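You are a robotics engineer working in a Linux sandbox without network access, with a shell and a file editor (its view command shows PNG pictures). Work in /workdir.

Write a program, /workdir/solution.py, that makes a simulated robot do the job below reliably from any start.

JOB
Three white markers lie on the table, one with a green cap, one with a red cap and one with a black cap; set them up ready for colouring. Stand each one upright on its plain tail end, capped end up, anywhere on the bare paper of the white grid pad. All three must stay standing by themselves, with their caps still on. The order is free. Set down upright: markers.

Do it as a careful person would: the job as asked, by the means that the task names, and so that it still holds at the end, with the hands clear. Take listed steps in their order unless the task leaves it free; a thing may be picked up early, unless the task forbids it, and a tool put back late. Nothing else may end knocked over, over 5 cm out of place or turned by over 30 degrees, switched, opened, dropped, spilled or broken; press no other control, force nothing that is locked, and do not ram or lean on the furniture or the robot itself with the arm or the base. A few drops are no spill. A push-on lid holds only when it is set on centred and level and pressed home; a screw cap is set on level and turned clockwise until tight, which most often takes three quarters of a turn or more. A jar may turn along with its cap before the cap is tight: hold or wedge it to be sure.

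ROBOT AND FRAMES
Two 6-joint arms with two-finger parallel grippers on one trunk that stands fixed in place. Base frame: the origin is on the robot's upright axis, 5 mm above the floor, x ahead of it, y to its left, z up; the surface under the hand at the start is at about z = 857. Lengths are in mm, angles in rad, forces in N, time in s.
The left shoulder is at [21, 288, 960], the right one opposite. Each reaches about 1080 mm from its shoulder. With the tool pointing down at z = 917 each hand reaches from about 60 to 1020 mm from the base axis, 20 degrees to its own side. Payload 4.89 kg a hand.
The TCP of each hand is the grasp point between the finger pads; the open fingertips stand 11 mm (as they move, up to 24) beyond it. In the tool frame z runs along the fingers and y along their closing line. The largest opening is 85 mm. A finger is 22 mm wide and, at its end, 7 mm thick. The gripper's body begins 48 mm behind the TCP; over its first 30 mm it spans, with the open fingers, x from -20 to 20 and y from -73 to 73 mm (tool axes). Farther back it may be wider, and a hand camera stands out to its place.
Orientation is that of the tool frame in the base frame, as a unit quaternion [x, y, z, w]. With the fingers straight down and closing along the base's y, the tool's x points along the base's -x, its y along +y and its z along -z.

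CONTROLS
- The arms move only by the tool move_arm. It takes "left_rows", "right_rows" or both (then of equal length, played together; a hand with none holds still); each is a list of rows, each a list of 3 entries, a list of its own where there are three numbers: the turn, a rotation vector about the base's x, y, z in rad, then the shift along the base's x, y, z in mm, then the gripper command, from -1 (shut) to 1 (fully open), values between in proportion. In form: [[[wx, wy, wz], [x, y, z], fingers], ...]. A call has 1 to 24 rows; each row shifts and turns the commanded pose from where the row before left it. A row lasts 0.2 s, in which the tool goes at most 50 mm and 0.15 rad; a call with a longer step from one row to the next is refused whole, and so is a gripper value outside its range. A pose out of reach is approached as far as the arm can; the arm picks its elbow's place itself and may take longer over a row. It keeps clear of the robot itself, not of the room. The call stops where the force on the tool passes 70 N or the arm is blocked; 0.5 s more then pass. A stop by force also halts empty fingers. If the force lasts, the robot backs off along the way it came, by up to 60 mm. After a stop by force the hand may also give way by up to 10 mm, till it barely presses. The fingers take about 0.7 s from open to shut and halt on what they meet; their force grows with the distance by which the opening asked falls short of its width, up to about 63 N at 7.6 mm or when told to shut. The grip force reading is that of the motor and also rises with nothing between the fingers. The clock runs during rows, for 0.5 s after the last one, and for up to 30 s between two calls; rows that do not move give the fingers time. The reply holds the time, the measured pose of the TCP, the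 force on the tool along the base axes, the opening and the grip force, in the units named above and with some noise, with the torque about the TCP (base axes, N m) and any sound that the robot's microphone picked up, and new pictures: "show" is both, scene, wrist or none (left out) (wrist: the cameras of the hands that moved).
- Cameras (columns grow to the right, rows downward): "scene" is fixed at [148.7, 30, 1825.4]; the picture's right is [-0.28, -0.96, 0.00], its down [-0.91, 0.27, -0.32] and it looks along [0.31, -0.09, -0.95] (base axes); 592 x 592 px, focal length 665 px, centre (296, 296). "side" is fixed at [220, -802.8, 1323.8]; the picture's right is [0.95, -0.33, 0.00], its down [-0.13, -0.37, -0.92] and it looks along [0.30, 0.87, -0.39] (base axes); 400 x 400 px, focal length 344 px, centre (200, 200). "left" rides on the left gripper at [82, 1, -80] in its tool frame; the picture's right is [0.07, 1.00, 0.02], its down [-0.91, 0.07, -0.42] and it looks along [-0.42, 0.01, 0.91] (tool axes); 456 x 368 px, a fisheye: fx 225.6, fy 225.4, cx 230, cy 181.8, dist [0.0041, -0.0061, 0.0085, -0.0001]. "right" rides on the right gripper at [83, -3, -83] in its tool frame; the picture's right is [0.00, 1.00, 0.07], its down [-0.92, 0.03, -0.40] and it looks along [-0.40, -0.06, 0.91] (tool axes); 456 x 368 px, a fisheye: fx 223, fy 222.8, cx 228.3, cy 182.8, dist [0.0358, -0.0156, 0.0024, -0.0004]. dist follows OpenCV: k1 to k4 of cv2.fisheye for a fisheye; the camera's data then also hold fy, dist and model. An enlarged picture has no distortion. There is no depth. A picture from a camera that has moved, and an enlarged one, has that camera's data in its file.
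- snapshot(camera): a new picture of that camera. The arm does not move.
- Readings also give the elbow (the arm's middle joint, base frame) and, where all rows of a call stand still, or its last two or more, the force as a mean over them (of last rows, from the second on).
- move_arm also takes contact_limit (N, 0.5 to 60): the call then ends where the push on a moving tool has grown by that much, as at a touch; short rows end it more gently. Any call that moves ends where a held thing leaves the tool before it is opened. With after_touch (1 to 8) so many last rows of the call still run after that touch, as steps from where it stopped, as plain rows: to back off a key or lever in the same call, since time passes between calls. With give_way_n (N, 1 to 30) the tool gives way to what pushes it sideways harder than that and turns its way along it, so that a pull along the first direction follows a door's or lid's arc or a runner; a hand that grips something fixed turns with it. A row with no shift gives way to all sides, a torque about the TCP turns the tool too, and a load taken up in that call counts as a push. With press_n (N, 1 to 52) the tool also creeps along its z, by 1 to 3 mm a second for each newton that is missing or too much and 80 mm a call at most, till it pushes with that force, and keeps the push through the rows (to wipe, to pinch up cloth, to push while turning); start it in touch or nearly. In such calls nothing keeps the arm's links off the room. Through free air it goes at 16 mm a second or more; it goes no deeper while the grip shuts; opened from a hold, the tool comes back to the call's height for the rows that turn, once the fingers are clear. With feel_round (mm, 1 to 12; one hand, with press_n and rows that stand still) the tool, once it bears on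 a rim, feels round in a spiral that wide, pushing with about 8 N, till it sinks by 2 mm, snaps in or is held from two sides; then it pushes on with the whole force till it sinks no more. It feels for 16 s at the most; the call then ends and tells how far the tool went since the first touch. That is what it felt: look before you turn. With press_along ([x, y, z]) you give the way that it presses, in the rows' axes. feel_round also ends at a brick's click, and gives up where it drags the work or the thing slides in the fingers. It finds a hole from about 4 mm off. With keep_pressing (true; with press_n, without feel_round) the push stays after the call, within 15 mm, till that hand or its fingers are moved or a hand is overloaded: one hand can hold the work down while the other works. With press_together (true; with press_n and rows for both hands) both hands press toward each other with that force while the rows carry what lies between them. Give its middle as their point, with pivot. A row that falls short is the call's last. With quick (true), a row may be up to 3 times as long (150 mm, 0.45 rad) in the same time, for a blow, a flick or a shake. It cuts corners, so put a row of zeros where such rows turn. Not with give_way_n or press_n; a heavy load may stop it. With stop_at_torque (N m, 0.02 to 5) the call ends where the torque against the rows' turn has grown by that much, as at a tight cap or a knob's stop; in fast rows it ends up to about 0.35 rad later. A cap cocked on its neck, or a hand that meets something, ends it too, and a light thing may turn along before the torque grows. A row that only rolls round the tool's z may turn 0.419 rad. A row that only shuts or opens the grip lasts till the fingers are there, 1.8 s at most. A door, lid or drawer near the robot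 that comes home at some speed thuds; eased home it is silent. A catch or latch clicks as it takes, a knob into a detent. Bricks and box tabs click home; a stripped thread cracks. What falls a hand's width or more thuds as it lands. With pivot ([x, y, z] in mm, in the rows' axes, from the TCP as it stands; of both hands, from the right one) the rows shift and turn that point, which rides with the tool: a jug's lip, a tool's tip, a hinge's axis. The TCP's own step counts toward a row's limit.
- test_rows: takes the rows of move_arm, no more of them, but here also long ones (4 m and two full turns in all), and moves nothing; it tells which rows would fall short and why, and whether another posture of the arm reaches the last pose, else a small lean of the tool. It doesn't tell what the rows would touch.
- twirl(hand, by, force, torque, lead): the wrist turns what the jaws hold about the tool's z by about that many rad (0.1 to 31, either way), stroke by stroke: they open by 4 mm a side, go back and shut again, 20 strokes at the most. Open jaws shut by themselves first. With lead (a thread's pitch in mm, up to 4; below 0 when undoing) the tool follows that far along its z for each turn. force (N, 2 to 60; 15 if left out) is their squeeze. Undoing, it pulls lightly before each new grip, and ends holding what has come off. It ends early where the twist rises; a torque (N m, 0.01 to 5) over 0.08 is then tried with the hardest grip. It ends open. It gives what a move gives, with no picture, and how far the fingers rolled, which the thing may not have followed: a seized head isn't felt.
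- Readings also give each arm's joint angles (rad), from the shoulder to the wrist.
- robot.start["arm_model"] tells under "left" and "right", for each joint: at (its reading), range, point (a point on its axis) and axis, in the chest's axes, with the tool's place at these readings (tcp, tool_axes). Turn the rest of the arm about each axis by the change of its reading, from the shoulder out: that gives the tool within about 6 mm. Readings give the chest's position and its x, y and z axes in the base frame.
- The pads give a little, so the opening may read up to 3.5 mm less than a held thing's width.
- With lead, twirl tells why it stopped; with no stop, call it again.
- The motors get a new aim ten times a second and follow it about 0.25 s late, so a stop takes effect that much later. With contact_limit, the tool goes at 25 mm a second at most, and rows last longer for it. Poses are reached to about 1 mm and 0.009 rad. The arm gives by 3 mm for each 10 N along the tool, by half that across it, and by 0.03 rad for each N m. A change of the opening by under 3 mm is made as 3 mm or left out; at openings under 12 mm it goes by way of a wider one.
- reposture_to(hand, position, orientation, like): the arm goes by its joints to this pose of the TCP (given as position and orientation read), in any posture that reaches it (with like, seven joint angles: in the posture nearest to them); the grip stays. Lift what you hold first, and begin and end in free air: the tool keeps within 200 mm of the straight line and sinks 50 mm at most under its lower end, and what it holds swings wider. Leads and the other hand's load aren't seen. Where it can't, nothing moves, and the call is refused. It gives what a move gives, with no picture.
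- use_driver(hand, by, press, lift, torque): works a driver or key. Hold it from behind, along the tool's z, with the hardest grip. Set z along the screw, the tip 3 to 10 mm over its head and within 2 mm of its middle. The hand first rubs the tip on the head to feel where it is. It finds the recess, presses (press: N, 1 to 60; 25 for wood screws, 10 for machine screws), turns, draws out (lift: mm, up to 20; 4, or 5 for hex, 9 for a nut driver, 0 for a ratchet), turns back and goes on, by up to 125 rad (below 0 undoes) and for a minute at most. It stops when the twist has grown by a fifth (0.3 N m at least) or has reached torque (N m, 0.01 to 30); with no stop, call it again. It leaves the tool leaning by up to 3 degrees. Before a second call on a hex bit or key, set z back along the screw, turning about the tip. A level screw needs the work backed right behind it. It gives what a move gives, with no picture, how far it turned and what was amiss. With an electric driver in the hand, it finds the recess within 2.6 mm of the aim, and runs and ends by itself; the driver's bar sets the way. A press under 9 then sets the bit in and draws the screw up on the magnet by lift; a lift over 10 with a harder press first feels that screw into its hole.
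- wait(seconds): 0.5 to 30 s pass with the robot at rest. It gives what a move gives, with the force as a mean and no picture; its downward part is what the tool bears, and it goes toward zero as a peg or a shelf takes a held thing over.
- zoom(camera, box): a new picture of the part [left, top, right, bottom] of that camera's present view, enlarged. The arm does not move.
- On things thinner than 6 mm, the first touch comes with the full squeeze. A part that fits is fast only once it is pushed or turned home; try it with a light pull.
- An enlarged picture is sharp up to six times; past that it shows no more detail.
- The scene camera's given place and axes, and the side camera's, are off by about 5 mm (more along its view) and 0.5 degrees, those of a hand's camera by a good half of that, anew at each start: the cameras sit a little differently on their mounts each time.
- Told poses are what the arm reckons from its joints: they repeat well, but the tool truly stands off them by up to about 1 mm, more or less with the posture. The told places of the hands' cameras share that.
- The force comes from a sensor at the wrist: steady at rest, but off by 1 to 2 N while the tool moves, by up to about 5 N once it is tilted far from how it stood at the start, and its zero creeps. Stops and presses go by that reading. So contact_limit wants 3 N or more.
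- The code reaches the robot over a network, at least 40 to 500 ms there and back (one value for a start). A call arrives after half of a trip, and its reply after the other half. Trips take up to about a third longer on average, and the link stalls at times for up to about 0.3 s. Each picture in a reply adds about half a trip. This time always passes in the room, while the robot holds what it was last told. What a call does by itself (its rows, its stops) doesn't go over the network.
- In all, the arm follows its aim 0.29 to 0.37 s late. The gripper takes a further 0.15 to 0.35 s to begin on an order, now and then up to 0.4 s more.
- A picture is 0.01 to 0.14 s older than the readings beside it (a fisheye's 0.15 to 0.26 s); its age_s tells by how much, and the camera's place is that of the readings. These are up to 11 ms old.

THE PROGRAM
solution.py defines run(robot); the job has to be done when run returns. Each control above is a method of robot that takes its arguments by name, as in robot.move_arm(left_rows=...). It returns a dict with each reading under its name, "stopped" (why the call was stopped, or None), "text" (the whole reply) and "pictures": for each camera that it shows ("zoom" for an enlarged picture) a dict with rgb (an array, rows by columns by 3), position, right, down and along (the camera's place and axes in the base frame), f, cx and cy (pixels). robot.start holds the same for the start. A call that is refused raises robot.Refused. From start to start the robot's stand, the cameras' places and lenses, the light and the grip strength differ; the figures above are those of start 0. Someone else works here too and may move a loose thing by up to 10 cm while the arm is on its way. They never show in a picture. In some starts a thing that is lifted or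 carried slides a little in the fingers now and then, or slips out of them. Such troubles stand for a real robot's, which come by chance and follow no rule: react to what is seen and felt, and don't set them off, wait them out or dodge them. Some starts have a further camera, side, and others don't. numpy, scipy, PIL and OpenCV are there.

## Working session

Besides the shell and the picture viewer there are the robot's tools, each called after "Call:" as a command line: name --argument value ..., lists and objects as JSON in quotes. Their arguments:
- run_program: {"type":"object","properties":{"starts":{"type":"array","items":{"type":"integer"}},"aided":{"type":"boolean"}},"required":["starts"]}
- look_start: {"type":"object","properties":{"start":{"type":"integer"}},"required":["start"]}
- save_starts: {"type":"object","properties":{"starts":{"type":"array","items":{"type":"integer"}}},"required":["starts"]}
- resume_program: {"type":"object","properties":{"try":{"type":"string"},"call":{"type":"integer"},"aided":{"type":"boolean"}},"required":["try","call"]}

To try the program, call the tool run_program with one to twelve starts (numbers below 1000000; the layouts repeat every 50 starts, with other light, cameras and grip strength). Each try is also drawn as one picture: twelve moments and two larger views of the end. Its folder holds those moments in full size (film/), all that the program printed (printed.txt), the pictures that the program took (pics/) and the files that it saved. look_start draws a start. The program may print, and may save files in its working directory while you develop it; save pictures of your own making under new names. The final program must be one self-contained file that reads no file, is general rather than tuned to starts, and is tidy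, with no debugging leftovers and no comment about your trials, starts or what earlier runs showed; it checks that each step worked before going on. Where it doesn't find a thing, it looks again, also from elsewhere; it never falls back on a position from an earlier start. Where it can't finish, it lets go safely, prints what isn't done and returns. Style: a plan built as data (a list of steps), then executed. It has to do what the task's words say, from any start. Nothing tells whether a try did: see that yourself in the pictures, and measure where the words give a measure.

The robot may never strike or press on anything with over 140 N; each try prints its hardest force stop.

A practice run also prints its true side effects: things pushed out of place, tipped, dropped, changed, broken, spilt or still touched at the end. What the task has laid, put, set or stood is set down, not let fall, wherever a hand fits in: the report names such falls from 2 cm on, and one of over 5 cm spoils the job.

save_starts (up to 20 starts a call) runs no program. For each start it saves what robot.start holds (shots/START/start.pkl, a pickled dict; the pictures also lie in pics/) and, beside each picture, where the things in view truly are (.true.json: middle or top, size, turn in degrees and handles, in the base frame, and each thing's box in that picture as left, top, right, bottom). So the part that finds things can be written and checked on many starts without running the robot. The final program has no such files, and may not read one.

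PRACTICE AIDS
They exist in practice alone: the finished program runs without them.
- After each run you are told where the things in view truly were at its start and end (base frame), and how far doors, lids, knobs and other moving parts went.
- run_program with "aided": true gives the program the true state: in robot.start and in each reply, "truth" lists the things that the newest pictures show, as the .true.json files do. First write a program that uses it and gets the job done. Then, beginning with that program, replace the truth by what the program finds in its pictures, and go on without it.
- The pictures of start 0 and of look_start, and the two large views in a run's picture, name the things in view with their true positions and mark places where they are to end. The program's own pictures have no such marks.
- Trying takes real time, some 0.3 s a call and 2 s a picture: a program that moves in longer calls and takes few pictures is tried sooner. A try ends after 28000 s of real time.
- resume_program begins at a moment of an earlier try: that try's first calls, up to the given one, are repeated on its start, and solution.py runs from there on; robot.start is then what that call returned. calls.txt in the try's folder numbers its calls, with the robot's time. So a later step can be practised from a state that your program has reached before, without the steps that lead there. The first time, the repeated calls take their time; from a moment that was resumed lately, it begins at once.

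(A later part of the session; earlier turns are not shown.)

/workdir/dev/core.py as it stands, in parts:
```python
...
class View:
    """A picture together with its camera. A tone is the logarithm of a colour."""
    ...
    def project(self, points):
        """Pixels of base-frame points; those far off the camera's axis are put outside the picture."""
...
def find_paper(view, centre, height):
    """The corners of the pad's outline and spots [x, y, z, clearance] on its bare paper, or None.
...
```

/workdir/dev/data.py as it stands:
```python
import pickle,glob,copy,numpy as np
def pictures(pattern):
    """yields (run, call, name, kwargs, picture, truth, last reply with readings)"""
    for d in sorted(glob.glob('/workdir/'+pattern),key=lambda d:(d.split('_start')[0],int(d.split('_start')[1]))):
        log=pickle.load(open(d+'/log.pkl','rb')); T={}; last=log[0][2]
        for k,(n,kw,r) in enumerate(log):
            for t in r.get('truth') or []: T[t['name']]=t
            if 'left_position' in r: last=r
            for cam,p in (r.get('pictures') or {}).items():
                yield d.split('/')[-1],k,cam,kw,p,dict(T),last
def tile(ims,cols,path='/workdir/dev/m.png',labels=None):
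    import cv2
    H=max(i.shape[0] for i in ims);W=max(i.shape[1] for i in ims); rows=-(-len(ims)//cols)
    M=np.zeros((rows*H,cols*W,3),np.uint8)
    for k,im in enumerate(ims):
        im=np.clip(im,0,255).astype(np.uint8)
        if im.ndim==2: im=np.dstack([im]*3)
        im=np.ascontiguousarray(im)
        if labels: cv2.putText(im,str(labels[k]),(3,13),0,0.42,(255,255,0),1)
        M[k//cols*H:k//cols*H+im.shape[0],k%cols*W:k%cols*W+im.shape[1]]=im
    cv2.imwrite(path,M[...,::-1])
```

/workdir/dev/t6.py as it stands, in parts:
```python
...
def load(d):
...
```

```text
truly, at the start (base frame, mm): green marker middle [434.0, -27.0, 834.0], turned 111.0 degrees; grid paper pad middle [725.0, 11.0, 831.0], turned -84.0 degrees; red marker middle [471.0, -196.0, 834.0], turned 90.0 degrees; black marker middle [430.0, 136.0, 834.0], turned 86.0 degrees; round greeting stamp middle [705.0, -447.0, 834.0], turned 96.0 degrees; stamp positioner lid middle [703.0, -463.0, 838.0], turned to -0.0 degrees (shut 0.0, open 174.0); stamp positioner middle [711.0, -462.0, 832.0], turned -84.0 degrees; red marker cap middle [531.0, -199.0, 834.0], turned 93.0 degrees; tumbler middle [509.0, -508.0, 877.0], turned 27.0 degrees; black marker cap middle [490.0, 129.0, 834.0], turned 90.0 degrees; tea stamp case spine middle [785.0, 240.0, 841.0], turned to -0.0 degrees (shut 0.0, open 90.0); tea stamp case sleeve middle [792.0, 170.0, 848.0], turned to -0.0 degrees (shut 0.0, open 5.0); garden stamp case middle [636.0, 420.0, 832.0], turned -83.0 degrees; tea stamp case lid middle [793.0, 165.0, 846.0], turned to -0.0 degrees (shut 0.0, open 90.0); tea stamp case middle [792.0, 169.0, 837.0], turned -84.0 degrees; test print card middle [898.0, -443.0, 827.0], its own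 corners [[817.0, -420.0, 827.0], [858.0, -518.0, 827.0], [979.0, -467.0, 827.0], [939.0, -369.0, 827.0]], 100% lying open
truly, at the end (base frame, mm): green marker middle [621.0, 11.0, 902.0], turned 0.0 degrees; grid paper pad middle [725.0, 11.0, 831.0], turned -84.0 degrees; red marker middle [636.0, -166.0, 902.0], turned -30.0 degrees; black marker middle [619.0, 167.0, 902.0], turned 15.0 degrees; tumbler middle [509.0, -508.0, 877.0], turned 27.0 degrees; black marker cap middle [619.0, 167.0, 963.0], turned 15.0 degrees; garden stamp case middle [636.0, 420.0, 832.0], turned -83.0 degrees; garden stamp case spine middle [626.0, 500.0, 830.0], turned to 90.0 degrees (shut 0.0, open 90.0); red marker cap middle [636.0, -166.0, 963.0], turned -30.0 degrees; garden stamp case sleeve middle [616.0, 579.0, 829.0], turned to -0.0 degrees (shut 0.0, open 5.0); garden stamp case lid middle [616.0, 585.0, 831.0], turned to 90.0 degrees (shut 0.0, open 90.0); stamp positioner lid middle [703.0, -463.0, 838.0], turned to -0.0 degrees (shut 0.0, open 174.0); round greeting stamp middle [705.0, -447.0, 834.0], turned 96.0 degrees; stamp positioner middle [711.0, -462.0, 832.0], turned -84.0 degrees; red ink pad lid middle [688.0, -627.0, 842.0], turned to -0.0 degrees (shut 0.0, open 118.0); red ink pad middle [689.0, -627.0, 833.0], turned -87.0 degrees
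truly, parts that move: stamp positioner lid turns from 0 (shut) to 174 (open) degrees: -0 at the start, -0 to -0 on the way, -0 at the end; tea stamp case spine turns from 0 (shut) to 90 (open) degrees: -0 at the start, -0 to -0 on the way, -0 at the end; tea stamp case sleeve turns from 0 (shut) to 5 (open) degrees: -0 at the start, -0 to -0 on the way, -0 at the end; tea stamp case lid turns from 0 (shut) to 90 (open) degrees: -0 at the start, -0 to -0 on the way, -0 at the end; red ink pad lid turns from 0 (shut) to 118 (open) degrees: -0 at the start, -0 to -0 on the way, -0 at the end; month stamp case spine turns from 0 (shut) to 90 (open) degrees: -0 at the start, -0 to -0 on the way, -0 at the end; garden stamp case spine turns from 0 (shut) to 90 (open) degrees: 90 at the start, 90 to 90 on the way, 90 at the end; garden stamp case sleeve turns from 0 (shut) to 5 (open) degrees: -0 at the start, -0 to -0 on the way, -0 at the end
All three markers stand on the pad.

start 8639: the program ran to its end; ended at 164 s after 73 calls; force stops 0; side effects: none; picture: runs/020_start8639/film.png
truly, at the start (base frame, mm): green marker middle [382.0, -110.0, 871.0], turned 90.0 degrees; grid paper pad middle [686.0, 75.0, 868.0], turned -88.0 degrees; red marker middle [406.0, 23.0, 871.0], turned 84.0 degrees; black marker middle [372.0, 185.0, 871.0], turned 107.0 degrees; garden stamp case middle [622.0, 498.0, 870.0], turned -86.0 degrees; green marker cap middle [443.0, -114.0, 871.0], turned 93.0 degrees; tea stamp case spine middle [762.0, 305.0, 879.0], turned to -0.0 degrees (shut 0.0, open 90.0); garden stamp case spine middle [617.0, 581.0, 867.0], turned to 90.0 degrees (shut 0.0, open 90.0); red marker cap middle [467.0, 14.0,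 871.0], turned 88.0 degrees; tea stamp case sleeve middle [765.0, 233.0, 886.0], turned to -0.0 degrees (shut 0.0, open 5.0); tea stamp case lid middle [765.0, 228.0, 884.0], turned to -0.0 degrees (shut 0.0, open 90.0); moth stamp middle [806.0, 519.0, 868.0], turned -90.0 degrees; desk mat middle [746.0, 585.0, 865.0], turned -88.0 degrees; tea stamp case middle [765.0, 232.0, 875.0], turned -88.0 degrees; garden stamp case sleeve middle [612.0, 662.0, 867.0], turned to -0.0 degrees (shut 0.0, open 5.0); garden stamp case lid middle [611.0, 667.0, 869.0], turned to 90.0 degrees (shut 0.0, open 90.0)
truly, at the end (base frame, mm): green marker middle [592.0, -115.0, 942.0], turned -30.0 degrees; grid paper pad middle [686.0, 75.0, 868.0], turned -88.0 degrees; red marker middle [593.0, 23.0, 942.0], turned 0.0 degrees; black marker middle [575.0, 216.0, 942.0], turned 16.0 degrees; black marker cap middle [575.0, 216.0, 1004.0], turned 16.0 degrees; tumbler middle [335.0, 574.0, 916.0], turned -162.0 degrees; stamp positioner lid middle [633.0, -407.0, 876.0], turned to -0.0 degrees (shut 0.0, open 174.0); round greeting stamp middle [636.0, -391.0, 872.0], turned 92.0 degrees; garden stamp case middle [622.0, 498.0, 870.0], turned -86.0 degrees; stamp positioner middle [641.0, -407.0, 870.0], turned -88.0 degrees; red ink pad lid middle [602.0, -578.0, 880.0], turned to -0.0 degrees (shut 0.0, open 118.0); red ink pad middle [603.0, -578.0, 871.0], turned -79.0 degrees; green marker cap middle [592.0, -115.0, 1004.0], turned -30.0 degrees; garden stamp case spine middle [617.0, 581.0, 867.0], turned to 90.0 degrees (shut 0.0, open 90.0); garden stamp case sleeve middle [612.0, 662.0, 867.0], turned to -0.0 degrees (shut 0.0, open 5.0); garden stamp case lid middle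 [611.0, 667.0, 869.0], turned to 90.0 degrees (shut 0.0, open 90.0)
truly, parts that move: tea stamp case spine turns from 0 (shut) to 90 (open) degrees: -0 at the start, -0 to -0 on the way, -0 at the end; garden stamp case spine turns from 0 (shut) to 90 (open) degrees: 90 at the start, 90 to 90 on the way, 90 at the end; tea stamp case sleeve turns from 0 (shut) to 5 (open) degrees: -0 at the start, -0 to -0 on the way, -0 at the end; tea stamp case lid turns from 0 (shut) to 90 (open) degrees: -0 at the start, -0 to -0 on the way, -0 at the end; garden stamp case sleeve turns from 0 (shut) to 5 (open) degrees: -0 at the start, -0 to -0 on the way, -0 at the end; garden stamp case lid turns from 0 (shut) to 90 (open) degrees: 90 at the start, 90 to 90 on the way, 90 at the end; month stamp case spine turns from 0 (shut) to 90 (open) degrees: -0 at the start, -0 to -0 on the way, -0 at the end; stamp positioner lid turns from 0 (shut) to 174 (open) degrees: -0 at the start, -0 to -0 on the way, -0 at the end
All three markers stand on the pad.

start 8704: the program ran to its end; ended at 194 s after 80 calls; force stops 0; side effects: none; picture: runs/020_start8704/film.png
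truly, at the start (base frame, mm): green marker middle [357.0, 124.0, 780.0], turned -98.0 degrees; grid paper pad middle [608.0, -14.0, 778.0], turned -90.0 degrees; red marker middle [363.0, -170.0, 780.0], turned -97.0 degrees; black marker middle [357.0, -41.0, 780.0], turned 87.0 degrees; tea stamp case sleeve middle [683.0, 125.0, 794.0], turned to -0.0 degrees (shut 0.0, open 5.0); tea stamp case lid middle [683.0, 120.0, 792.0], turned to -0.0 degrees (shut 0.0, open 90.0); tea stamp case spine middle [683.0, 189.0, 787.0], turned to -0.0 degrees (shut 0.0, open 90.0); tea stamp case middle [683.0, 124.0, 783.0], turned -90.0 degrees; month stamp case spine middle [684.0, -103.0, 787.0], turned to -0.0 degrees (shut 0.0, open 90.0); black marker cap middle [412.0, -47.0, 780.0], turned 92.0 degrees; garden stamp case middle [563.0, 366.0, 779.0], turned -88.0 degrees; round greeting stamp middle [551.0, -430.0, 781.0], turned 90.0 degrees; red marker cap middle [309.0, -160.0, 780.0], turned -92.0 degrees; gift tag stamp middle [704.0, -9.0, 784.0], turned -131.0 degrees; stamp positioner lid middle [547.0, -444.0, 785.0], turned to -0.0 degrees (shut 0.0, open 174.0); green marker cap middle [303.0, 135.0, 780.0], turned -94.0 degrees
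truly, at the end (base frame, mm): green marker middle [517.0, 146.0, 843.0], turned 150.0 degrees; grid paper pad middle [608.0, -14.0, 778.0], turned -90.0 degrees; red marker middle [521.0, -173.0, 843.0], turned -134.0 degrees; black marker middle [527.0, 2.0, 843.0], turned 0.0 degrees; stamp positioner lid middle [547.0, -444.0, 785.0], turned to -0.0 degrees (shut 0.0, open 174.0); red marker cap middle [521.0, -173.0, 899.0], turned -134.0 degrees; round greeting stamp middle [551.0, -430.0, 781.0], turned 90.0 degrees; stamp positioner middle [555.0, -444.0, 779.0], turned -90.0 degrees; garden stamp case spine middle [560.0, 440.0, 777.0], turned to 90.0 degrees (shut 0.0, open 90.0); garden stamp case middle [563.0, 366.0, 779.0], turned -88.0 degrees; garden stamp case lid middle [558.0, 517.0, 778.0], turned to 90.0 degrees (shut 0.0, open 90.0); garden stamp case sleeve middle [558.0, 512.0, 776.0], turned to -0.0 degrees (shut 0.0, open 5.0); green marker cap middle [517.0, 146.0, 899.0], turned 150.0 degrees; red ink pad lid middle [520.0, -595.0, 788.0], turned to -0.0 degrees (shut 0.0, open 118.0); red ink pad middle [521.0, -595.0, 780.0], turned -96.0 degrees; black ink cube lid middle [625.0, -566.0, 791.0], turned -82.0 degrees
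truly, parts that move: tea stamp case sleeve turns from 0 (shut) to 5 (open) degrees: -0 at the start, -0 to -0 on the way, -0 at the end; tea stamp case lid turns from 0 (shut) to 90 (open) degrees: -0 at the start, -0 to -0 on the way, -0 at the end; tea stamp case spine turns from 0 (shut) to 90 (open) degrees: -0 at the start, -0 to -0 on the way, -0 at the end; month stamp case spine turns from 0 (shut) to 90 (open) degrees: -0 at the start, -0 to -0 on the way, -0 at the end; stamp positioner lid turns from 0 (shut) to 174 (open) degrees: -0 at the start, -0 to -0 on the way, -0 at the end; garden stamp case spine turns from 0 (shut) to 90 (open) degrees: 90 at the start, 90 to 90 on the way, 90 at the end; garden stamp case lid turns from 0 (shut) to 90 (open) degrees: 90 at the start, 90 to 90 on the way, 90 at the end; garden stamp case sleeve turns from 0 (shut) to 5 (open) degrees: -0 at the start, -0 to -0 on the way, -0 at the end
All three markers stand on the pad.

start 8811: the program ran to its end; ended at 142 s after 73 calls; force stops 0; side effects: none; picture: runs/020_start8811/film.png
truly, at the start (base frame, mm): green marker middle [493.0, -142.0, 820.0], turned 90.0 degrees; grid paper pad middle [757.0, 40.0, 817.0], turned -86.0 degrees; red marker middle [474.0, 139.0, 820.0], turned 94.0 degrees; black marker middle [479.0, -20.0, 820.0], turned 85.0 degrees; green marker cap middle [553.0, -145.0, 820.0], turned 94.0 degrees; tumbler middle [560.0, -373.0, 862.0], turned -172.0 degrees; red marker cap middle [534.0, 140.0, 820.0], turned 98.0 degrees; black marker cap middle [539.0, -29.0, 820.0], turned 88.0 degrees; round greeting stamp middle [727.0, -414.0, 820.0], turned 94.0 degrees; stamp positioner lid middle [725.0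, -430.0, 825.0], turned to -0.0 degrees (shut 0.0, open 174.0); stamp positioner middle [733.0, -430.0, 818.0], turned -86.0 degrees; tea stamp case sleeve middle [828.0, 196.0, 834.0], turned to -0.0 degrees (shut 0.0, open 5.0); tea stamp case lid middle [828.0, 191.0, 832.0], turned to -0.0 degrees (shut 0.0, open 90.0); tea stamp case middle [828.0, 195.0, 823.0], turned -86.0 degrees; tea stamp case spine middle [822.0, 266.0, 827.0], turned to -0.0 degrees (shut 0.0, open 90.0); month stamp case spine middle [847.0, -50.0, 827.0], turned to -0.0 degrees (shut 0.0, open 90.0)
truly, at the end (base frame, mm): green marker middle [493.0, -142.0, 820.0], turned 90.0 degrees; grid paper pad middle [757.0, 40.0, 817.0], turned -86.0 degrees; red marker middle [620.0, 398.0, 887.0], turned 30.0 degrees; black marker middle [479.0, -20.0, 820.0], turned 85.0 degrees; red marker cap middle [620.0, 398.0, 947.0], turned 30.0 degrees; garden stamp case middle [679.0, 448.0, 819.0], turned -84.0 degrees; tea stamp case spine middle [822.0, 266.0, 827.0], turned to -0.0 degrees (shut 0.0, open 90.0); desk mat middle [796.0, 538.0, 814.0], turned -86.0 degrees; garden stamp case spine middle [671.0, 528.0, 816.0], turned to 90.0 degrees (shut 0.0, open 90.0); daisy stamp sheet middle [908.0, 478.0, 815.0], turned -88.0 degrees; tea stamp case sleeve middle [828.0, 196.0, 834.0], turned to -0.0 degrees (shut 0.0, open 5.0); tumbler middle [560.0, -373.0, 862.0], turned -172.0 degrees; tea stamp case lid middle [828.0, 191.0, 832.0], turned to -0.0 degrees (shut 0.0, open 90.0); tea stamp case middle [828.0, 195.0, 823.0], turned -86.0 degrees; fern stamp middle [850.0, 586.0, 817.0], turned -82.0 degrees; garden stamp case sleeve middle [663.0, 607.0, 815.0], turned to -0.0 degrees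 (shut 0.0, open 5.0)
truly, parts that move: stamp positioner lid turns from 0 (shut) to 174 (open) degrees: -0 at the start, -0 to -0 on the way, -0 at the end; tea stamp case sleeve turns from 0 (shut) to 5 (open) degrees: -0 at the start, -0 to -0 on the way, -0 at the end; tea stamp case lid turns from 0 (shut) to 90 (open) degrees: -0 at the start, -0 to -0 on the way, -0 at the end; tea stamp case spine turns from 0 (shut) to 90 (open) degrees: -0 at the start, -0 to -0 on the way, -0 at the end; month stamp case spine turns from 0 (shut) to 90 (open) degrees: -0 at the start, -0 to -0 on the way, -0 at the end; red ink pad lid turns from 0 (shut) to 118 (open) degrees: -0 at the start, -0 to -0 on the way, -0 at the end; garden stamp case spine turns from 0 (shut) to 90 (open) degrees: 90 at the start, 90 to 90 on the way, 90 at the end; garden stamp case sleeve turns from 0 (shut) to 5 (open) degrees: -0 at the start, -0 to -0 on the way, -0 at the end
Setback in step reach_for: the black marker was not found
Setback in step reach_for: the black marker is not where it was seen
Setback in step park: the arm fell short
Setback in step park: the arm fell short
Setback in step park: the arm fell short
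Setback in step park: the arm fell short
Not done: the green marker could not be seen; the black marker is not standing

start 8927: the program ran to its end; ended at 208 s after 80 calls; force stops 0; side effects: none; picture: runs/020_start8927/film.png
truly, at the start (base frame, mm): green marker middle [574.0, 19.0, 853.0], turned 88.0 degrees; grid paper pad middle [861.0, 59.0, 850.0], turned -84.0 degrees; red marker middle [576.0, 151.0, 853.0], turned -96.0 degrees; black marker middle [592.0, -177.0, 853.0], turned -95.0 degrees; black marker cap middle [531.0, -168.0, 853.0], turned -92.0 degrees; red marker cap middle [515.0, 162.0, 853.0], turned -93.0 degrees; green marker cap middle [635.0, 13.0, 853.0], turned 91.0 degrees; garden stamp case middle [772.0, 474.0, 851.0], turned -83.0 degrees; round greeting stamp middle [842.0, -406.0, 853.0], turned 96.0 degrees; stamp positioner lid middle [839.0, -423.0, 858.0], turned to -0.0 degrees (shut 0.0, open 174.0); stamp positioner middle [848.0, -422.0, 851.0], turned -84.0 degrees; tea stamp case spine middle [923.0, 291.0, 860.0], turned to -0.0 degrees (shut 0.0, open 90.0); tea stamp case sleeve middle [930.0, 220.0, 867.0], turned to -0.0 degrees (shut 0.0, open 5.0); tea stamp case lid middle [930.0, 215.0, 865.0], turned to -0.0 degrees (shut 0.0, open 90.0); tea stamp case middle [930.0, 219.0, 856.0], turned -84.0 degrees; garden stamp case spine middle [761.0, 555.0, 849.0], turned to 90.0 degrees (shut 0.0, open 90.0)
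truly, at the end (base frame, mm): green marker middle [770.0, 24.0, 923.0], turned 0.0 degrees; grid paper pad middle [861.0, 59.0, 850.0], turned -84.0 degrees; red marker middle [755.0, 194.0, 923.0], turned 45.0 degrees; black marker middle [785.0, -128.0, 923.0], turned -30.0 degrees; red marker cap middle [755.0, 194.0, 984.0], turned 45.0 degrees; garden stamp case middle [772.0, 474.0, 851.0], turned -83.0 degrees; garden stamp case spine middle [761.0, 555.0, 849.0], turned to 90.0 degrees (shut 0.0, open 90.0)
truly, parts that move: stamp positioner lid turns from 0 (shut) to 174 (open) degrees: -0 at the start, -0 to -0 on the way, -0 at the end; tea stamp case spine turns from 0 (shut) to 90 (open) degrees: -0 at the start, -0 to -0 on the way, -0 at the end; tea stamp case sleeve turns from 0 (shut) to 5 (open) degrees: -0 at the start, -0 to -0 on the way, -0 at the end; tea stamp case lid turns from 0 (shut) to 90 (open) degrees: -0 at the start, -0 to -0 on the way, -0 at the end; garden stamp case spine turns from 0 (shut) to 90 (open) degrees: 90 at the start, 90 to 90 on the way, 90 at the end; month stamp case spine turns from 0 (shut) to 90 (open) degrees: -0 at the start, -0 to -0 on the way, -0 at the end; month stamp case sleeve turns from 0 (shut) to 5 (open) degrees: 0 at the start, 0 to 0 on the way, 0 at the end; month stamp case lid turns from 0 (shut) to 90 (open) degrees: -0 at the start, -0 to -0 on the way, -0 at the end
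All three markers stand on the pad.

start 9030: the program ran to its end; ended at 168 s after 74 calls; force stops 0; side effects: none; picture: runs/020_start9030/film.png
truly, at the start (base frame, mm): green marker middle [479.0, -139.0, 846.0], turned 82.0 degrees; grid paper pad middle [772.0, 21.0, 843.0], turned -94.0 degrees; red marker middle [476.0, 29.0, 846.0], turned 71.0 degrees; black marker middle [502.0, 169.0, 846.0], turned 88.0 degrees; black marker cap middle [563.0, 163.0, 846.0], turned 91.0 degrees; green marker cap middle [539.0, -151.0, 846.0], turned 85.0 degrees; round greeting stamp middle [674.0, -434.0, 847.0], turned 86.0 degrees; stamp positioner lid middle [669.0, -449.0, 851.0], turned to -0.0 degrees (shut 0.0, open 174.0); stamp positioner middle [677.0, -450.0, 845.0], turned -94.0 degrees; garden stamp case middle [753.0, 446.0, 845.0], turned -92.0 degrees; red marker cap middle [533.0, 5.0, 846.0], turned 74.0 degrees; tea stamp case spine middle [871.0, 240.0, 853.0], turned to -0.0 degrees (shut 0.0, open 90.0); tea stamp case sleeve middle [866.0, 169.0, 861.0], turned to -0.0 degrees (shut 0.0, open 5.0); tea stamp case lid middle [866.0, 164.0, 859.0], turned to -0.0 degrees (shut 0.0, open 90.0); tea stamp case middle [866.0, 168.0, 849.0], turned -94.0 degrees; month stamp case spine middle [849.0, -83.0, 854.0], turned to -0.0 degrees (shut 0.0, open 90.0)
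truly, at the end (base frame, mm): green marker middle [656.0, -156.0, 916.0], turned -30.0 degrees; grid paper pad middle [772.0, 21.0, 843.0], turned -94.0 degrees; red marker middle [676.0, 35.0, 916.0], turned 1.0 degrees; black marker middle [685.0, 196.0, 916.0], turned 30.0 degrees; black marker cap middle [685.0, 196.0, 978.0], turned 30.0 degrees; stamp positioner lid middle [669.0, -449.0, 851.0], turned to -0.0 degrees (shut 0.0, open 174.0); round greeting stamp middle [674.0, -434.0, 847.0], turned 86.0 degrees; green marker cap middle [656.0, -156.0, 978.0], turned -30.0 degrees; stamp positioner middle [677.0, -450.0, 845.0], turned -94.0 degrees; red ink pad lid middle [627.0, -614.0, 855.0], turned to -0.0 degrees (shut 0.0, open 118.0); red ink pad middle [629.0, -614.0, 846.0], turned -89.0 degrees; garden stamp case middle [753.0, 446.0, 845.0], turned -92.0 degrees; garden stamp case spine middle [757.0, 528.0, 842.0], turned to 90.0 degrees (shut 0.0, open 90.0)
truly, parts that move: stamp positioner lid turns from 0 (shut) to 174 (open) degrees: -0 at the start, -0 to -0 on the way, -0 at the end; tea stamp case spine turns from 0 (shut) to 90 (open) degrees: -0 at the start, -0 to -0 on the way, -0 at the end; tea stamp case sleeve turns from 0 (shut) to 5 (open) degrees: -0 at the start, -0 to -0 on the way, -0 at the end; tea stamp case lid turns from 0 (shut) to 90 (open) degrees: -0 at the start, -0 to -0 on the way, -0 at the end; month stamp case spine turns from 0 (shut) to 90 (open) degrees: -0 at the start, -0 to -0 on the way, -0 at the end; red ink pad lid turns from 0 (shut) to 118 (open) degrees: -0 at the start, -0 to -0 on the way, -0 at the end; garden stamp case spine turns from 0 (shut) to 90 (open) degrees: 90 at the start, 90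 to 90 on the way, 90 at the end; month stamp case sleeve turns from 0 (shut) to 5 (open) degrees: 0 at the start, 0 to 0 on the way, 0 at the end
All three markers stand on the pad.
```

```bash
cd /workdir/dev && ls ../runs/020_start8811/pics | grep png | tr '\n' ' '; tail -14 ../runs/020_start8811/calls.txt | cut -c1-160; cat >> data.py <<'E'
def load_pic(png):
    import json,cv2
    j=json.load(open(png[:-4]+'.json')); j['rgb']=cv2.imread(png)[...,::-1].copy(); return j
E
cat ../runs/020_start8811/pics/000_scene.json | tr -d ' \n' | cut -c1-400; python - <<'E'
from data import *
from core import *
f=sorted(glob.glob('../runs/020_start8811/pics/*_scene.png'))
p=load_pic(f[2]); v=View(p); r=find_paper(v,np.array([600,40,0.]),820.)
im=p['rgb'].copy()
if r:
    cv2.polylines(im,[v.project(r[0]).astype(np.int32)],True,(255,0,0),1)
    for q in v.project(r[1][:,:3]): cv2.circle(im,tuple(int(x) for x in q),1,(0,200,0),-1)
tile([im],1)
E
```

```text
000_left.png 000_right.png 000_scene.png 000_side.png 001_left.png 002_right.png 005_left.png 006_right.png 007_scene.png 011_scene.png 015_left.png 020_right.png 029_zoom.png 031_zoom.png 041_zoom.png 049_left.png 053_scene.png 057_left.png 063_left.png 068_scene.png 072_left.png 078_left.png 085_zoom.png 60 121.1 s move_arm
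61 121.2 s snapshot
62 124.1 s move_arm
63 130.7 s test_rows
64 131.3 s test_rows
65 132.0 s test_rows
66 135.3 s move_arm
67 135.4 s zoom
68 136.9 s move_arm
69 138.6 s move_arm
70 139.5 s move_arm
71 140.5 s move_arm
72 141.4 s move_arm
73 142.3 s move_arm
{"position":[810.6,-213.0,1780.6],"right":[0.4975,0.8675,0.0],"down":[0.8145,-0.4671,-0.3441],"along":[-0.2985,0.1712,-0.9389],"f":518.1,"cx":296.0,"cy":296.0,"age_s":0.036}
```

View /workdir/dev/m.png

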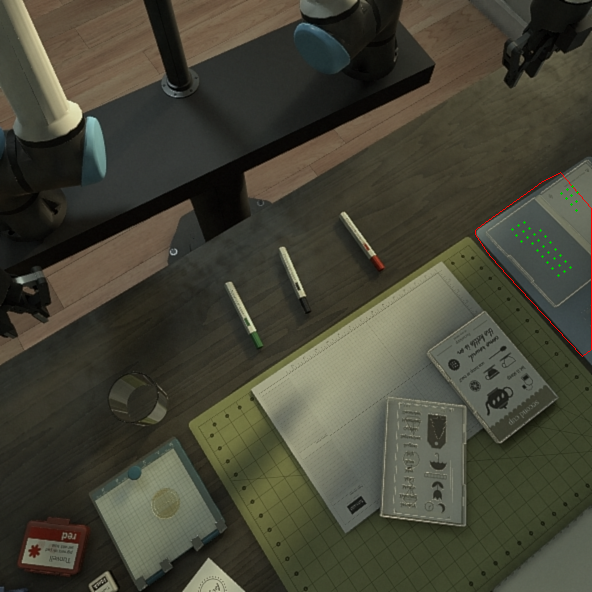

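Call:
save_starts --starts '[10000,10051,10102,10153,10204,10255,10306,10357,10408,10459,10510,10561,10612,10663,10714,10765,10816,10867,10918,10969]'

```text
shots/10000: start.pkl, pics/000_scene.true.json, pics/000_right.true.json, pics/000_left.true.json, pics/000_side.true.json
shots/10051: start.pkl, pics/000_scene.true.json, pics/000_right.true.json, pics/000_left.true.json, pics/000_side.true.json
shots/10102: start.pkl, pics/000_scene.true.json, pics/000_right.true.json, pics/000_left.true.json, pics/000_side.true.json
shots/10153: start.pkl, pics/000_scene.true.json, pics/000_right.true.json, pics/000_left.true.json, pics/000_side.true.json
shots/10204: start.pkl, pics/000_scene.true.json, pics/000_right.true.json, pics/000_left.true.json, pics/000_side.true.json
shots/10255: start.pkl, pics/000_scene.true.json, pics/000_right.true.json, pics/000_left.true.json, pics/000_side.true.json
shots/10306: start.pkl, pics/000_scene.true.json, pics/000_right.true.json, pics/000_left.true.json, pics/000_side.true.json
shots/10357: start.pkl, pics/000_scene.true.json, pics/000_right.true.json, pics/000_left.true.json, pics/000_side.true.json
shots/10408: start.pkl, pics/000_scene.true.json, pics/000_right.true.json, pics/000_left.true.json, pics/000_side.true.json
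shots/10459: start.pkl, pics/000_scene.true.json, pics/000_right.true.json, pics/000_left.true.json, pics/000_side.true.json
shots/10510: start.pkl, pics/000_scene.true.json, pics/000_right.true.json, pics/000_left.true.json, pics/000_side.true.json
shots/10561: start.pkl, pics/000_scene.true.json, pics/000_right.true.json, pics/000_left.true.json, pics/000_side.true.json
shots/10612: start.pkl, pics/000_scene.true.json, pics/000_right.true.json, pics/000_left.true.json, pics/000_side.true.json
shots/10663: start.pkl, pics/000_scene.true.json, pics/000_right.true.json, pics/000_left.true.json, pics/000_side.true.json
shots/10714: start.pkl, pics/000_scene.true.json, pics/000_right.true.json, pics/000_left.true.json, pics/000_side.true.json
shots/10765: start.pkl, pics/000_scene.true.json, pics/000_right.true.json, pics/000_left.true.json, pics/000_side.true.json
shots/10816: start.pkl, pics/000_scene.true.json, pics/000_right.true.json, pics/000_left.true.json, pics/000_side.true.json
shots/10867: start.pkl, pics/000_scene.true.json, pics/000_right.true.json, pics/000_left.true.json, pics/000_side.true.json
shots/10918: start.pkl, pics/000_scene.true.json, pics/000_right.true.json, pics/000_left.true.json, pics/000_side.true.json
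shots/10969: start.pkl, pics/000_scene.true.json, pics/000_right.true.json, pics/000_left.true.json, pics/000_side.true.json
```

Call:
save_starts --starts '[11020,11071,11122,11173,11224,11275,11326,11377,11428,11479,11530,11581,11632,11683,11734,11785,11836,11887,11938,11989]'

```text
shots/11020: start.pkl, pics/000_scene.true.json, pics/000_right.true.json, pics/000_left.true.json, pics/000_side.true.json
shots/11071: start.pkl, pics/000_scene.true.json, pics/000_right.true.json, pics/000_left.true.json, pics/000_side.true.json
shots/11122: start.pkl, pics/000_scene.true.json, pics/000_right.true.json, pics/000_left.true.json, pics/000_side.true.json
shots/11173: start.pkl, pics/000_scene.true.json, pics/000_right.true.json, pics/000_left.true.json, pics/000_side.true.json
shots/11224: start.pkl, pics/000_scene.true.json, pics/000_right.true.json, pics/000_left.true.json, pics/000_side.true.json
shots/11275: start.pkl, pics/000_scene.true.json, pics/000_right.true.json, pics/000_left.true.json, pics/000_side.true.json
shots/11326: start.pkl, pics/000_scene.true.json, pics/000_right.true.json, pics/000_left.true.json, pics/000_side.true.json
shots/11377: start.pkl, pics/000_scene.true.json, pics/000_right.true.json, pics/000_left.true.json, pics/000_side.true.json
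shots/11428: start.pkl, pics/000_scene.true.json, pics/000_right.true.json, pics/000_left.true.json, pics/000_side.true.json
shots/11479: start.pkl, pics/000_scene.true.json, pics/000_right.true.json, pics/000_left.true.json, pics/000_side.true.json
shots/11530: start.pkl, pics/000_scene.true.json, pics/000_right.true.json, pics/000_left.true.json, pics/000_side.true.json
shots/11581: start.pkl, pics/000_scene.true.json, pics/000_right.true.json, pics/000_left.true.json, pics/000_side.true.json
shots/11632: start.pkl, pics/000_scene.true.json, pics/000_right.true.json, pics/000_left.true.json, pics/000_side.true.json
shots/11683: start.pkl, pics/000_scene.true.json, pics/000_right.true.json, pics/000_left.true.json, pics/000_side.true.json
shots/11734: start.pkl, pics/000_scene.true.json, pics/000_right.true.json, pics/000_left.true.json, pics/000_side.true.json
shots/11785: start.pkl, pics/000_scene.true.json, pics/000_right.true.json, pics/000_left.true.json, pics/000_side.true.json
shots/11836: start.pkl, pics/000_scene.true.json, pics/000_right.true.json, pics/000_left.true.json, pics/000_side.true.json
shots/11887: start.pkl, pics/000_scene.true.json, pics/000_right.true.json, pics/000_left.true.json, pics/000_side.true.json
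shots/11938: start.pkl, pics/000_scene.true.json, pics/000_right.true.json, pics/000_left.true.json, pics/000_side.true.json
shots/11989: start.pkl, pics/000_scene.true.json, pics/000_right.true.json, pics/000_left.true.json, pics/000_side.true.json
```

Call:
save_starts --starts '[12040,12091,12100,12151,12202,12253,12304,12355,12406,12457,12508,12559,12610,12661,12712,12763,12814,12865,12916,12967]'

```text
shots/12040: start.pkl, pics/000_scene.true.json, pics/000_right.true.json, pics/000_left.true.json, pics/000_side.true.json
shots/12091: start.pkl, pics/000_scene.true.json, pics/000_right.true.json, pics/000_left.true.json, pics/000_side.true.json
shots/12100: start.pkl, pics/000_scene.true.json, pics/000_right.true.json, pics/000_left.true.json, pics/000_side.true.json
shots/12151: start.pkl, pics/000_scene.true.json, pics/000_right.true.json, pics/000_left.true.json, pics/000_side.true.json
shots/12202: start.pkl, pics/000_scene.true.json, pics/000_right.true.json, pics/000_left.true.json, pics/000_side.true.json
shots/12253: start.pkl, pics/000_scene.true.json, pics/000_right.true.json, pics/000_left.true.json, pics/000_side.true.json
shots/12304: start.pkl, pics/000_scene.true.json, pics/000_right.true.json, pics/000_left.true.json, pics/000_side.true.json
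shots/12355: start.pkl, pics/000_scene.true.json, pics/000_right.true.json, pics/000_left.true.json, pics/000_side.true.json
shots/12406: start.pkl, pics/000_scene.true.json, pics/000_right.true.json, pics/000_left.true.json, pics/000_side.true.json
shots/12457: start.pkl, pics/000_scene.true.json, pics/000_right.true.json, pics/000_left.true.json, pics/000_side.true.json
shots/12508: start.pkl, pics/000_scene.true.json, pics/000_right.true.json, pics/000_left.true.json, pics/000_side.true.json
shots/12559: start.pkl, pics/000_scene.true.json, pics/000_right.true.json, pics/000_left.true.json, pics/000_side.true.json
shots/12610: start.pkl, pics/000_scene.true.json, pics/000_right.true.json, pics/000_left.true.json, pics/000_side.true.json
shots/12661: start.pkl, pics/000_scene.true.json, pics/000_right.true.json, pics/000_left.true.json, pics/000_side.true.json
shots/12712: start.pkl, pics/000_scene.true.json, pics/000_right.true.json, pics/000_left.true.json, pics/000_side.true.json
shots/12763: start.pkl, pics/000_scene.true.json, pics/000_right.true.json, pics/000_left.true.json, pics/000_side.true.json
shots/12814: start.pkl, pics/000_scene.true.json, pics/000_right.true.json, pics/000_left.true.json, pics/000_side.true.json
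shots/12865: start.pkl, pics/000_scene.true.json, pics/000_right.true.json, pics/000_left.true.json, pics/000_side.true.json
shots/12916: start.pkl, pics/000_scene.true.json, pics/000_right.true.json, pics/000_left.true.json, pics/000_side.true.json
shots/12967: start.pkl, pics/000_scene.true.json, pics/000_right.true.json, pics/000_left.true.json, pics/000_side.true.json
```

Call:
save_starts --starts '[13018,13069,13120,13171,13222,13273,13324,13375,13426,13477,13528,13579,13630,13681,13732,13783,13834,13885,13936,13987]'

```text
shots/13018: start.pkl, pics/000_scene.true.json, pics/000_right.true.json, pics/000_left.true.json, pics/000_side.true.json
shots/13069: start.pkl, pics/000_scene.true.json, pics/000_right.true.json, pics/000_left.true.json, pics/000_side.true.json
shots/13120: start.pkl, pics/000_scene.true.json, pics/000_right.true.json, pics/000_left.true.json, pics/000_side.true.json
shots/13171: start.pkl, pics/000_scene.true.json, pics/000_right.true.json, pics/000_left.true.json, pics/000_side.true.json
shots/13222: start.pkl, pics/000_scene.true.json, pics/000_right.true.json, pics/000_left.true.json, pics/000_side.true.json
shots/13273: start.pkl, pics/000_scene.true.json, pics/000_right.true.json, pics/000_left.true.json, pics/000_side.true.json
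shots/13324: start.pkl, pics/000_scene.true.json, pics/000_right.true.json, pics/000_left.true.json, pics/000_side.true.json
shots/13375: start.pkl, pics/000_scene.true.json, pics/000_right.true.json, pics/000_left.true.json, pics/000_side.true.json
shots/13426: start.pkl, pics/000_scene.true.json, pics/000_right.true.json, pics/000_left.true.json, pics/000_side.true.json
shots/13477: start.pkl, pics/000_scene.true.json, pics/000_right.true.json, pics/000_left.true.json, pics/000_side.true.json
shots/13528: start.pkl, pics/000_scene.true.json, pics/000_right.true.json, pics/000_left.true.json, pics/000_side.true.json
shots/13579: start.pkl, pics/000_scene.true.json, pics/000_right.true.json, pics/000_left.true.json, pics/000_side.true.json
shots/13630: start.pkl, pics/000_scene.true.json, pics/000_right.true.json, pics/000_left.true.json, pics/000_side.true.json
shots/13681: start.pkl, pics/000_scene.true.json, pics/000_right.true.json, pics/000_left.true.json, pics/000_side.true.json
shots/13732: start.pkl, pics/000_scene.true.json, pics/000_right.true.json, pics/000_left.true.json, pics/000_side.true.json
shots/13783: start.pkl, pics/000_scene.true.json, pics/000_right.true.json, pics/000_left.true.json, pics/000_side.true.json
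shots/13834: start.pkl, pics/000_scene.true.json, pics/000_right.true.json, pics/000_left.true.json, pics/000_side.true.json
shots/13885: start.pkl, pics/000_scene.true.json, pics/000_right.true.json, pics/000_left.true.json, pics/000_side.true.json
shots/13936: start.pkl, pics/000_scene.true.json, pics/000_right.true.json, pics/000_left.true.json, pics/000_side.true.json
shots/13987: start.pkl, pics/000_scene.true.json, pics/000_right.true.json, pics/000_left.true.json, pics/000_side.true.json
```

```bash
cd /workdir && cat src/00_head.py src/20_view.py src/25_desk.py
```

```text
"""Stand the three markers on the grid pad, capped end up.

A marker is pinched with the hand leaning toward its tail, so that a quarter
turn about the closing line brings it upright with the hand still clear of the
table. Lengths are in mm, angles in rad, places in the base frame.
"""
from collections import Counter
from dataclasses import dataclass, field, replace

import cv2
import numpy as np
from scipy import ndimage
from scipy.spatial import ConvexHull
from scipy.spatial.distance import cdist
from scipy.spatial.transform import Rotation

UP = np.array([0.0, 0.0, 1.0])
COLOURS = ("green", "red", "black")

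# The hand, in its tool frame; a sphere is [x, y, z, radius].
PINCH = np.array([-6.0, 0.0, 20.0])
FULL_OPENING, PICK_OPENING, RELEASE_OPENING = 85.0, 36.0, 50.0
OPEN_FINGER_SPHERES = np.array([
    [0, 47, 3, 15], [0, -47, 3, 15], [0, 52, -18, 19], [0, -52, -18, 19],
    [0, 55, -40, 24], [0, -55, -40, 24], [15, 0, -55, 14]], float)
HAND_SPHERES = np.array([
    [0, 20, 10, 15], [0, -20, 10, 15], [0, 26, -18, 18], [0, -26, -18, 18],
    [0, 42, -45, 24], [0, -42, -45, 24], [0, 42, -72, 24], [0, -42, -72, 24],
    [85, 0, -92, 23], [55, 0, -112, 16], [-48, 0, -112, 26],
    [0, 0, -85, 40], [0, 0, -125, 45], [0, 0, -165, 46], [0, 0, -205, 46], [0, 0, -255, 52]], float)
FINGER_SPHERES, UPPER_ARM_SPHERES = 4, 6
JUTTING_SPHERES, FOREARM_SPHERES = slice(4, 11), slice(18, 23)

# A marker: the nominal length of its white barrel, and the rest as shares of that length.
BARREL = 108.0
CAP_SHARE, WIDTH_SHARE, AXIS_SHARE, GRIP_SHARE = 0.283, 0.143, 0.063, 0.77

# Heights over the table.
PARK_HEIGHT, TRAVEL_HEIGHT, HOVER_HEIGHT, FEEL_HEIGHT = 280.0, 220.0, 100.0, 32.0
CARRY_HEIGHTS = (22.0, 175.0)
PAD_HEIGHT, FLAT_THINGS, TALL_THINGS = 6.0, 16.0, 115.0

# What the pictures have to show.
DESK_REACH, MARKER_REACH = 560.0, 400.0
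GOOD_AGREEMENT, LEAST_AGREEMENT = 0.8, 0.5
FAINT_EDGE, BOLD_EDGE = 0.026, 0.06
LEAST_PAD_AREA, RULER_WIDTH, LEAST_CLEARANCE = 230.0 ** 2, 28.0, 32.0
PASS_MARKS = np.array([1.35, 1.35, 1.6])  # in the order of COLOURS

PICK_LEANS = np.radians([20, 25, 30, 35, 40, 45])
FETCH_LEANS = np.radians([-30, -15, 0, 15, 30])
BEST_LEAN = np.radians(30)
WITHDRAWAL = 70.0
TOLERATED_TILT, LARGEST_CORRECTION = np.radians([2.5, 15])
MOST_ATTEMPTS, MOST_RECOVERIES = 10, 3

# Room to keep from each kind of obstacle: the least, the wanted, and how much it counts.
ROOM = {
    "joints": (0.04, 0.3, 6), "table": (-8, 15, 6), "clutter": (-np.inf, 30, 1),
    "trunk": (-20, 40, 6), "other arm": (0, 70, 6), "standing": (6, 40, 10),
    "own arm": (22, 50, 8),
}
FORBIDDEN = 1000.0


class Setback(Exception):
    """A step did not have the result it should have."""


@dataclass
class Marker:
    colour: str
    tail: np.ndarray
    axis: np.ndarray
    barrel: float
    score: float = 0.0

    def at(self, share):
        """The point of the axis so many barrel lengths from the tail."""
        return self.tail + self.axis * self.barrel * share

    @property
    def top(self):
        return self.at(1 + CAP_SHARE)

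    @property
    def middle(self):
        return (self.tail + self.top) / 2

    def is_near(self, other, distance):
        return np.linalg.norm([self.tail - other.tail, self.top - other.top], axis=1).max() < distance


# ---------------------------------------------------------------- pictures

class View:
    """A picture together with its camera. A tone is the logarithm of a colour."""

    def __init__(self, picture):
        self.tone = np.log(np.asarray(picture["rgb"], np.float32) + 8)
        self.clear = np.ones(self.tone.shape[:2], np.uint8)
        self.eye = np.array(picture["position"], float)
        self.axes = np.array([picture["right"], picture["down"], picture["along"]], float)
        self.focal = np.array([picture["f"], picture.get("fy", picture["f"])], float)
        self.centre = np.array([picture["cx"], picture["cy"]], float)
        self.fisheye = picture.get("model") == "fisheye"
        self.dist = np.append(picture.get("dist", []), np.zeros(5))

    def project(self, points):
        """Pixels of base-frame points; those far off the camera's axis are put outside the picture."""
        ray = (np.asarray(points, float) - self.eye) @ self.axes.T
        flat = ray[..., :2] / np.maximum(ray[..., 2:], 1e-3)
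        radius = np.maximum(np.hypot(flat[..., :1], flat[..., 1:]), 1e-9)
        angle = np.arctan(radius)
        if self.fisheye:
            flat = flat / radius * angle * np.polyval([*self.dist[3::-1], 1], angle ** 2)
        else:
            flat = flat * np.polyval([*self.dist[[4, 1, 0]], 1], np.minimum(radius, 1) ** 2)
        return np.where(angle < 1.0, flat * self.focal + self.centre, -1e3)

    def sample(self, points):
        """Tones at a 2-d array of base-frame points, and which of them the picture shows."""
        pixels = np.float32(self.project(points) - 0.5)
        return (cv2.remap(self.tone, pixels, None, cv2.INTER_LINEAR, borderMode=cv2.BORDER_REPLICATE),
                cv2.remap(self.clear, pixels, None, cv2.INTER_NEAREST) > 0)

    def ignore_spheres(self, centres, radii):
        sizes = radii * self.focal[0] / np.maximum((centres - self.eye) @ self.axes[2], radii)
        for (column, row), size in zip(self.project(centres), sizes):
            cv2.circle(self.clear, (int(column), int(row)), int(size), 0, -1)


def grid(centre, along, across, reach, step):
    """Points of a plane: rows step along one direction, columns along the other."""
    rows, columns = (np.arange(-int(half / step), int(half / step) + 1) * step for half in reach)
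    return centre + rows[:, None, None] * along + columns[:, None] * across


def level_grid(centre, height, reach, step):
    return grid(np.append(centre[:2], height), heading(0), heading(np.pi / 2), (reach, reach), step)


def blur(image, sigma):
    return cv2.GaussianBlur(image, (0, 0), sigma)


def greyed(tone):
    return cv2.transform(tone, np.full((1, 3), 1 / 3, np.float32))


def apart(tone, other):
    return np.sqrt(greyed((tone - other) ** 2))


def soft(contrast, half=0.2):
    """A contrast squeezed into -1..1, so that no single feature outweighs the others."""
    return contrast / (np.abs(contrast) + half)


# ---------------------------------------------------------------- seeing the desk

def detail(view, points):
    """The fine pattern that a view shows on a plane, evened in strength; 0 where it is not seen."""
    tone, seen = view.sample(points)
    pattern = blur(greyed(tone), 1.0) - blur(greyed(tone), 3.0)
    return pattern / np.sqrt(blur(pattern ** 2, 4.0) + 1e-3) * ndimage.binary_erosion(seen, iterations=3)


def find_table(pairs):
    """The height of the level plane ahead on which these pairs of views agree best, and how well they do."""
    def correlation(first, second, height, step):
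        depth = first.eye[2] - height
        points = level_grid(first.eye + 0.9 * depth * heading(0), height, depth, step * depth)
        a, b = detail(first, points), detail(second, points)
        return 2 * np.sum(a * b) / (np.sum((a ** 2 + b ** 2)[a * b != 0]) + 100)

    def agreement(height, step=0.02):
        return np.mean([correlation(*pair, height, step) for pair in pairs])

    rough = max(min(first.eye[2] for first, _ in pairs) - np.geomspace(150, 700, 80), key=agreement)
    return max(rough + np.arange(-16, 17), key=lambda height: agreement(height, 0.01)), agreement(rough)


def find_offset(view, hand_views, centre, height):
    """The level shift of a fixed camera that makes it agree with the hand cameras about the table."""
    step, border = 3.0, 13
    points = level_grid(centre, height, DESK_REACH, step)
    close = sum(detail(hand_view, points) for hand_view in hand_views)[border:-border, border:-border]
    match = cv2.matchTemplate(detail(view, points), close, cv2.TM_CCORR)
    shift = border - np.array(np.unravel_index(match.argmax(), match.shape))
    return step * np.append(shift, 0) * (np.abs(shift).max() < border)


def find_paper(view, centre, height):
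    """The corners of the pad's outline and spots [x, y, z, clearance] on its bare paper, or None.

    The pad is the wide, pale area with blank stretches that lies on the olive mat.
    """
    step = 2.0
    points = level_grid(centre, height, DESK_REACH, step)
    tone, seen = view.sample(points)
    edges = blur(np.hypot(*np.gradient(blur(greyed(tone), 1.5))), 2.0)
    tone = blur(tone, 1.2)

    def away_from(mask):
        return step * ndimage.distance_transform_edt(~mask)

    blanks, count = ndimage.label(away_from((edges > FAINT_EDGE) | ~seen) > 25)
    best_share, pad = 0.45, np.zeros_like(seen)
    for blank in (blanks == label for label in range(1, count + 1)):
        red, green, blue = np.moveaxis(tone - np.median(tone[blank], axis=0), -1, 0)
        olive = green - blue > 0.2
        pale = seen & ~olive & (green > -0.7) & (blue - red < 0.35)
        parts = ndimage.label(cv2.morphologyEx(np.uint8(pale), cv2.MORPH_OPEN, np.ones((13, 13))))[0]
        area = ndimage.binary_fill_holes(np.isin(parts, parts[blank & (parts > 0)]))
        rim = seen & (np.abs(away_from(area) - 5) < 2)
        share = np.sum(rim & olive & (blue < -0.35)) / (rim.sum() + 200)
        if share > best_share and area.sum() * step ** 2 > LEAST_PAD_AREA:
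            best_share, pad = share, area

    margin = away_from(~pad)
    edges[margin < RULER_WIDTH] = 0
    clearance = np.min([margin, away_from(edges > FAINT_EDGE) - 5, away_from(edges > BOLD_EDGE) - 20], axis=0)
    spots = np.dstack([points, clearance])[::8, ::8].reshape(-1, 4)
    spots = spots[spots[:, 3] > LEAST_CLEARANCE]
    if len(spots) == 0:
        return None
    return points[pad][ConvexHull(points[pad][:, :2]).vertices], spots
```

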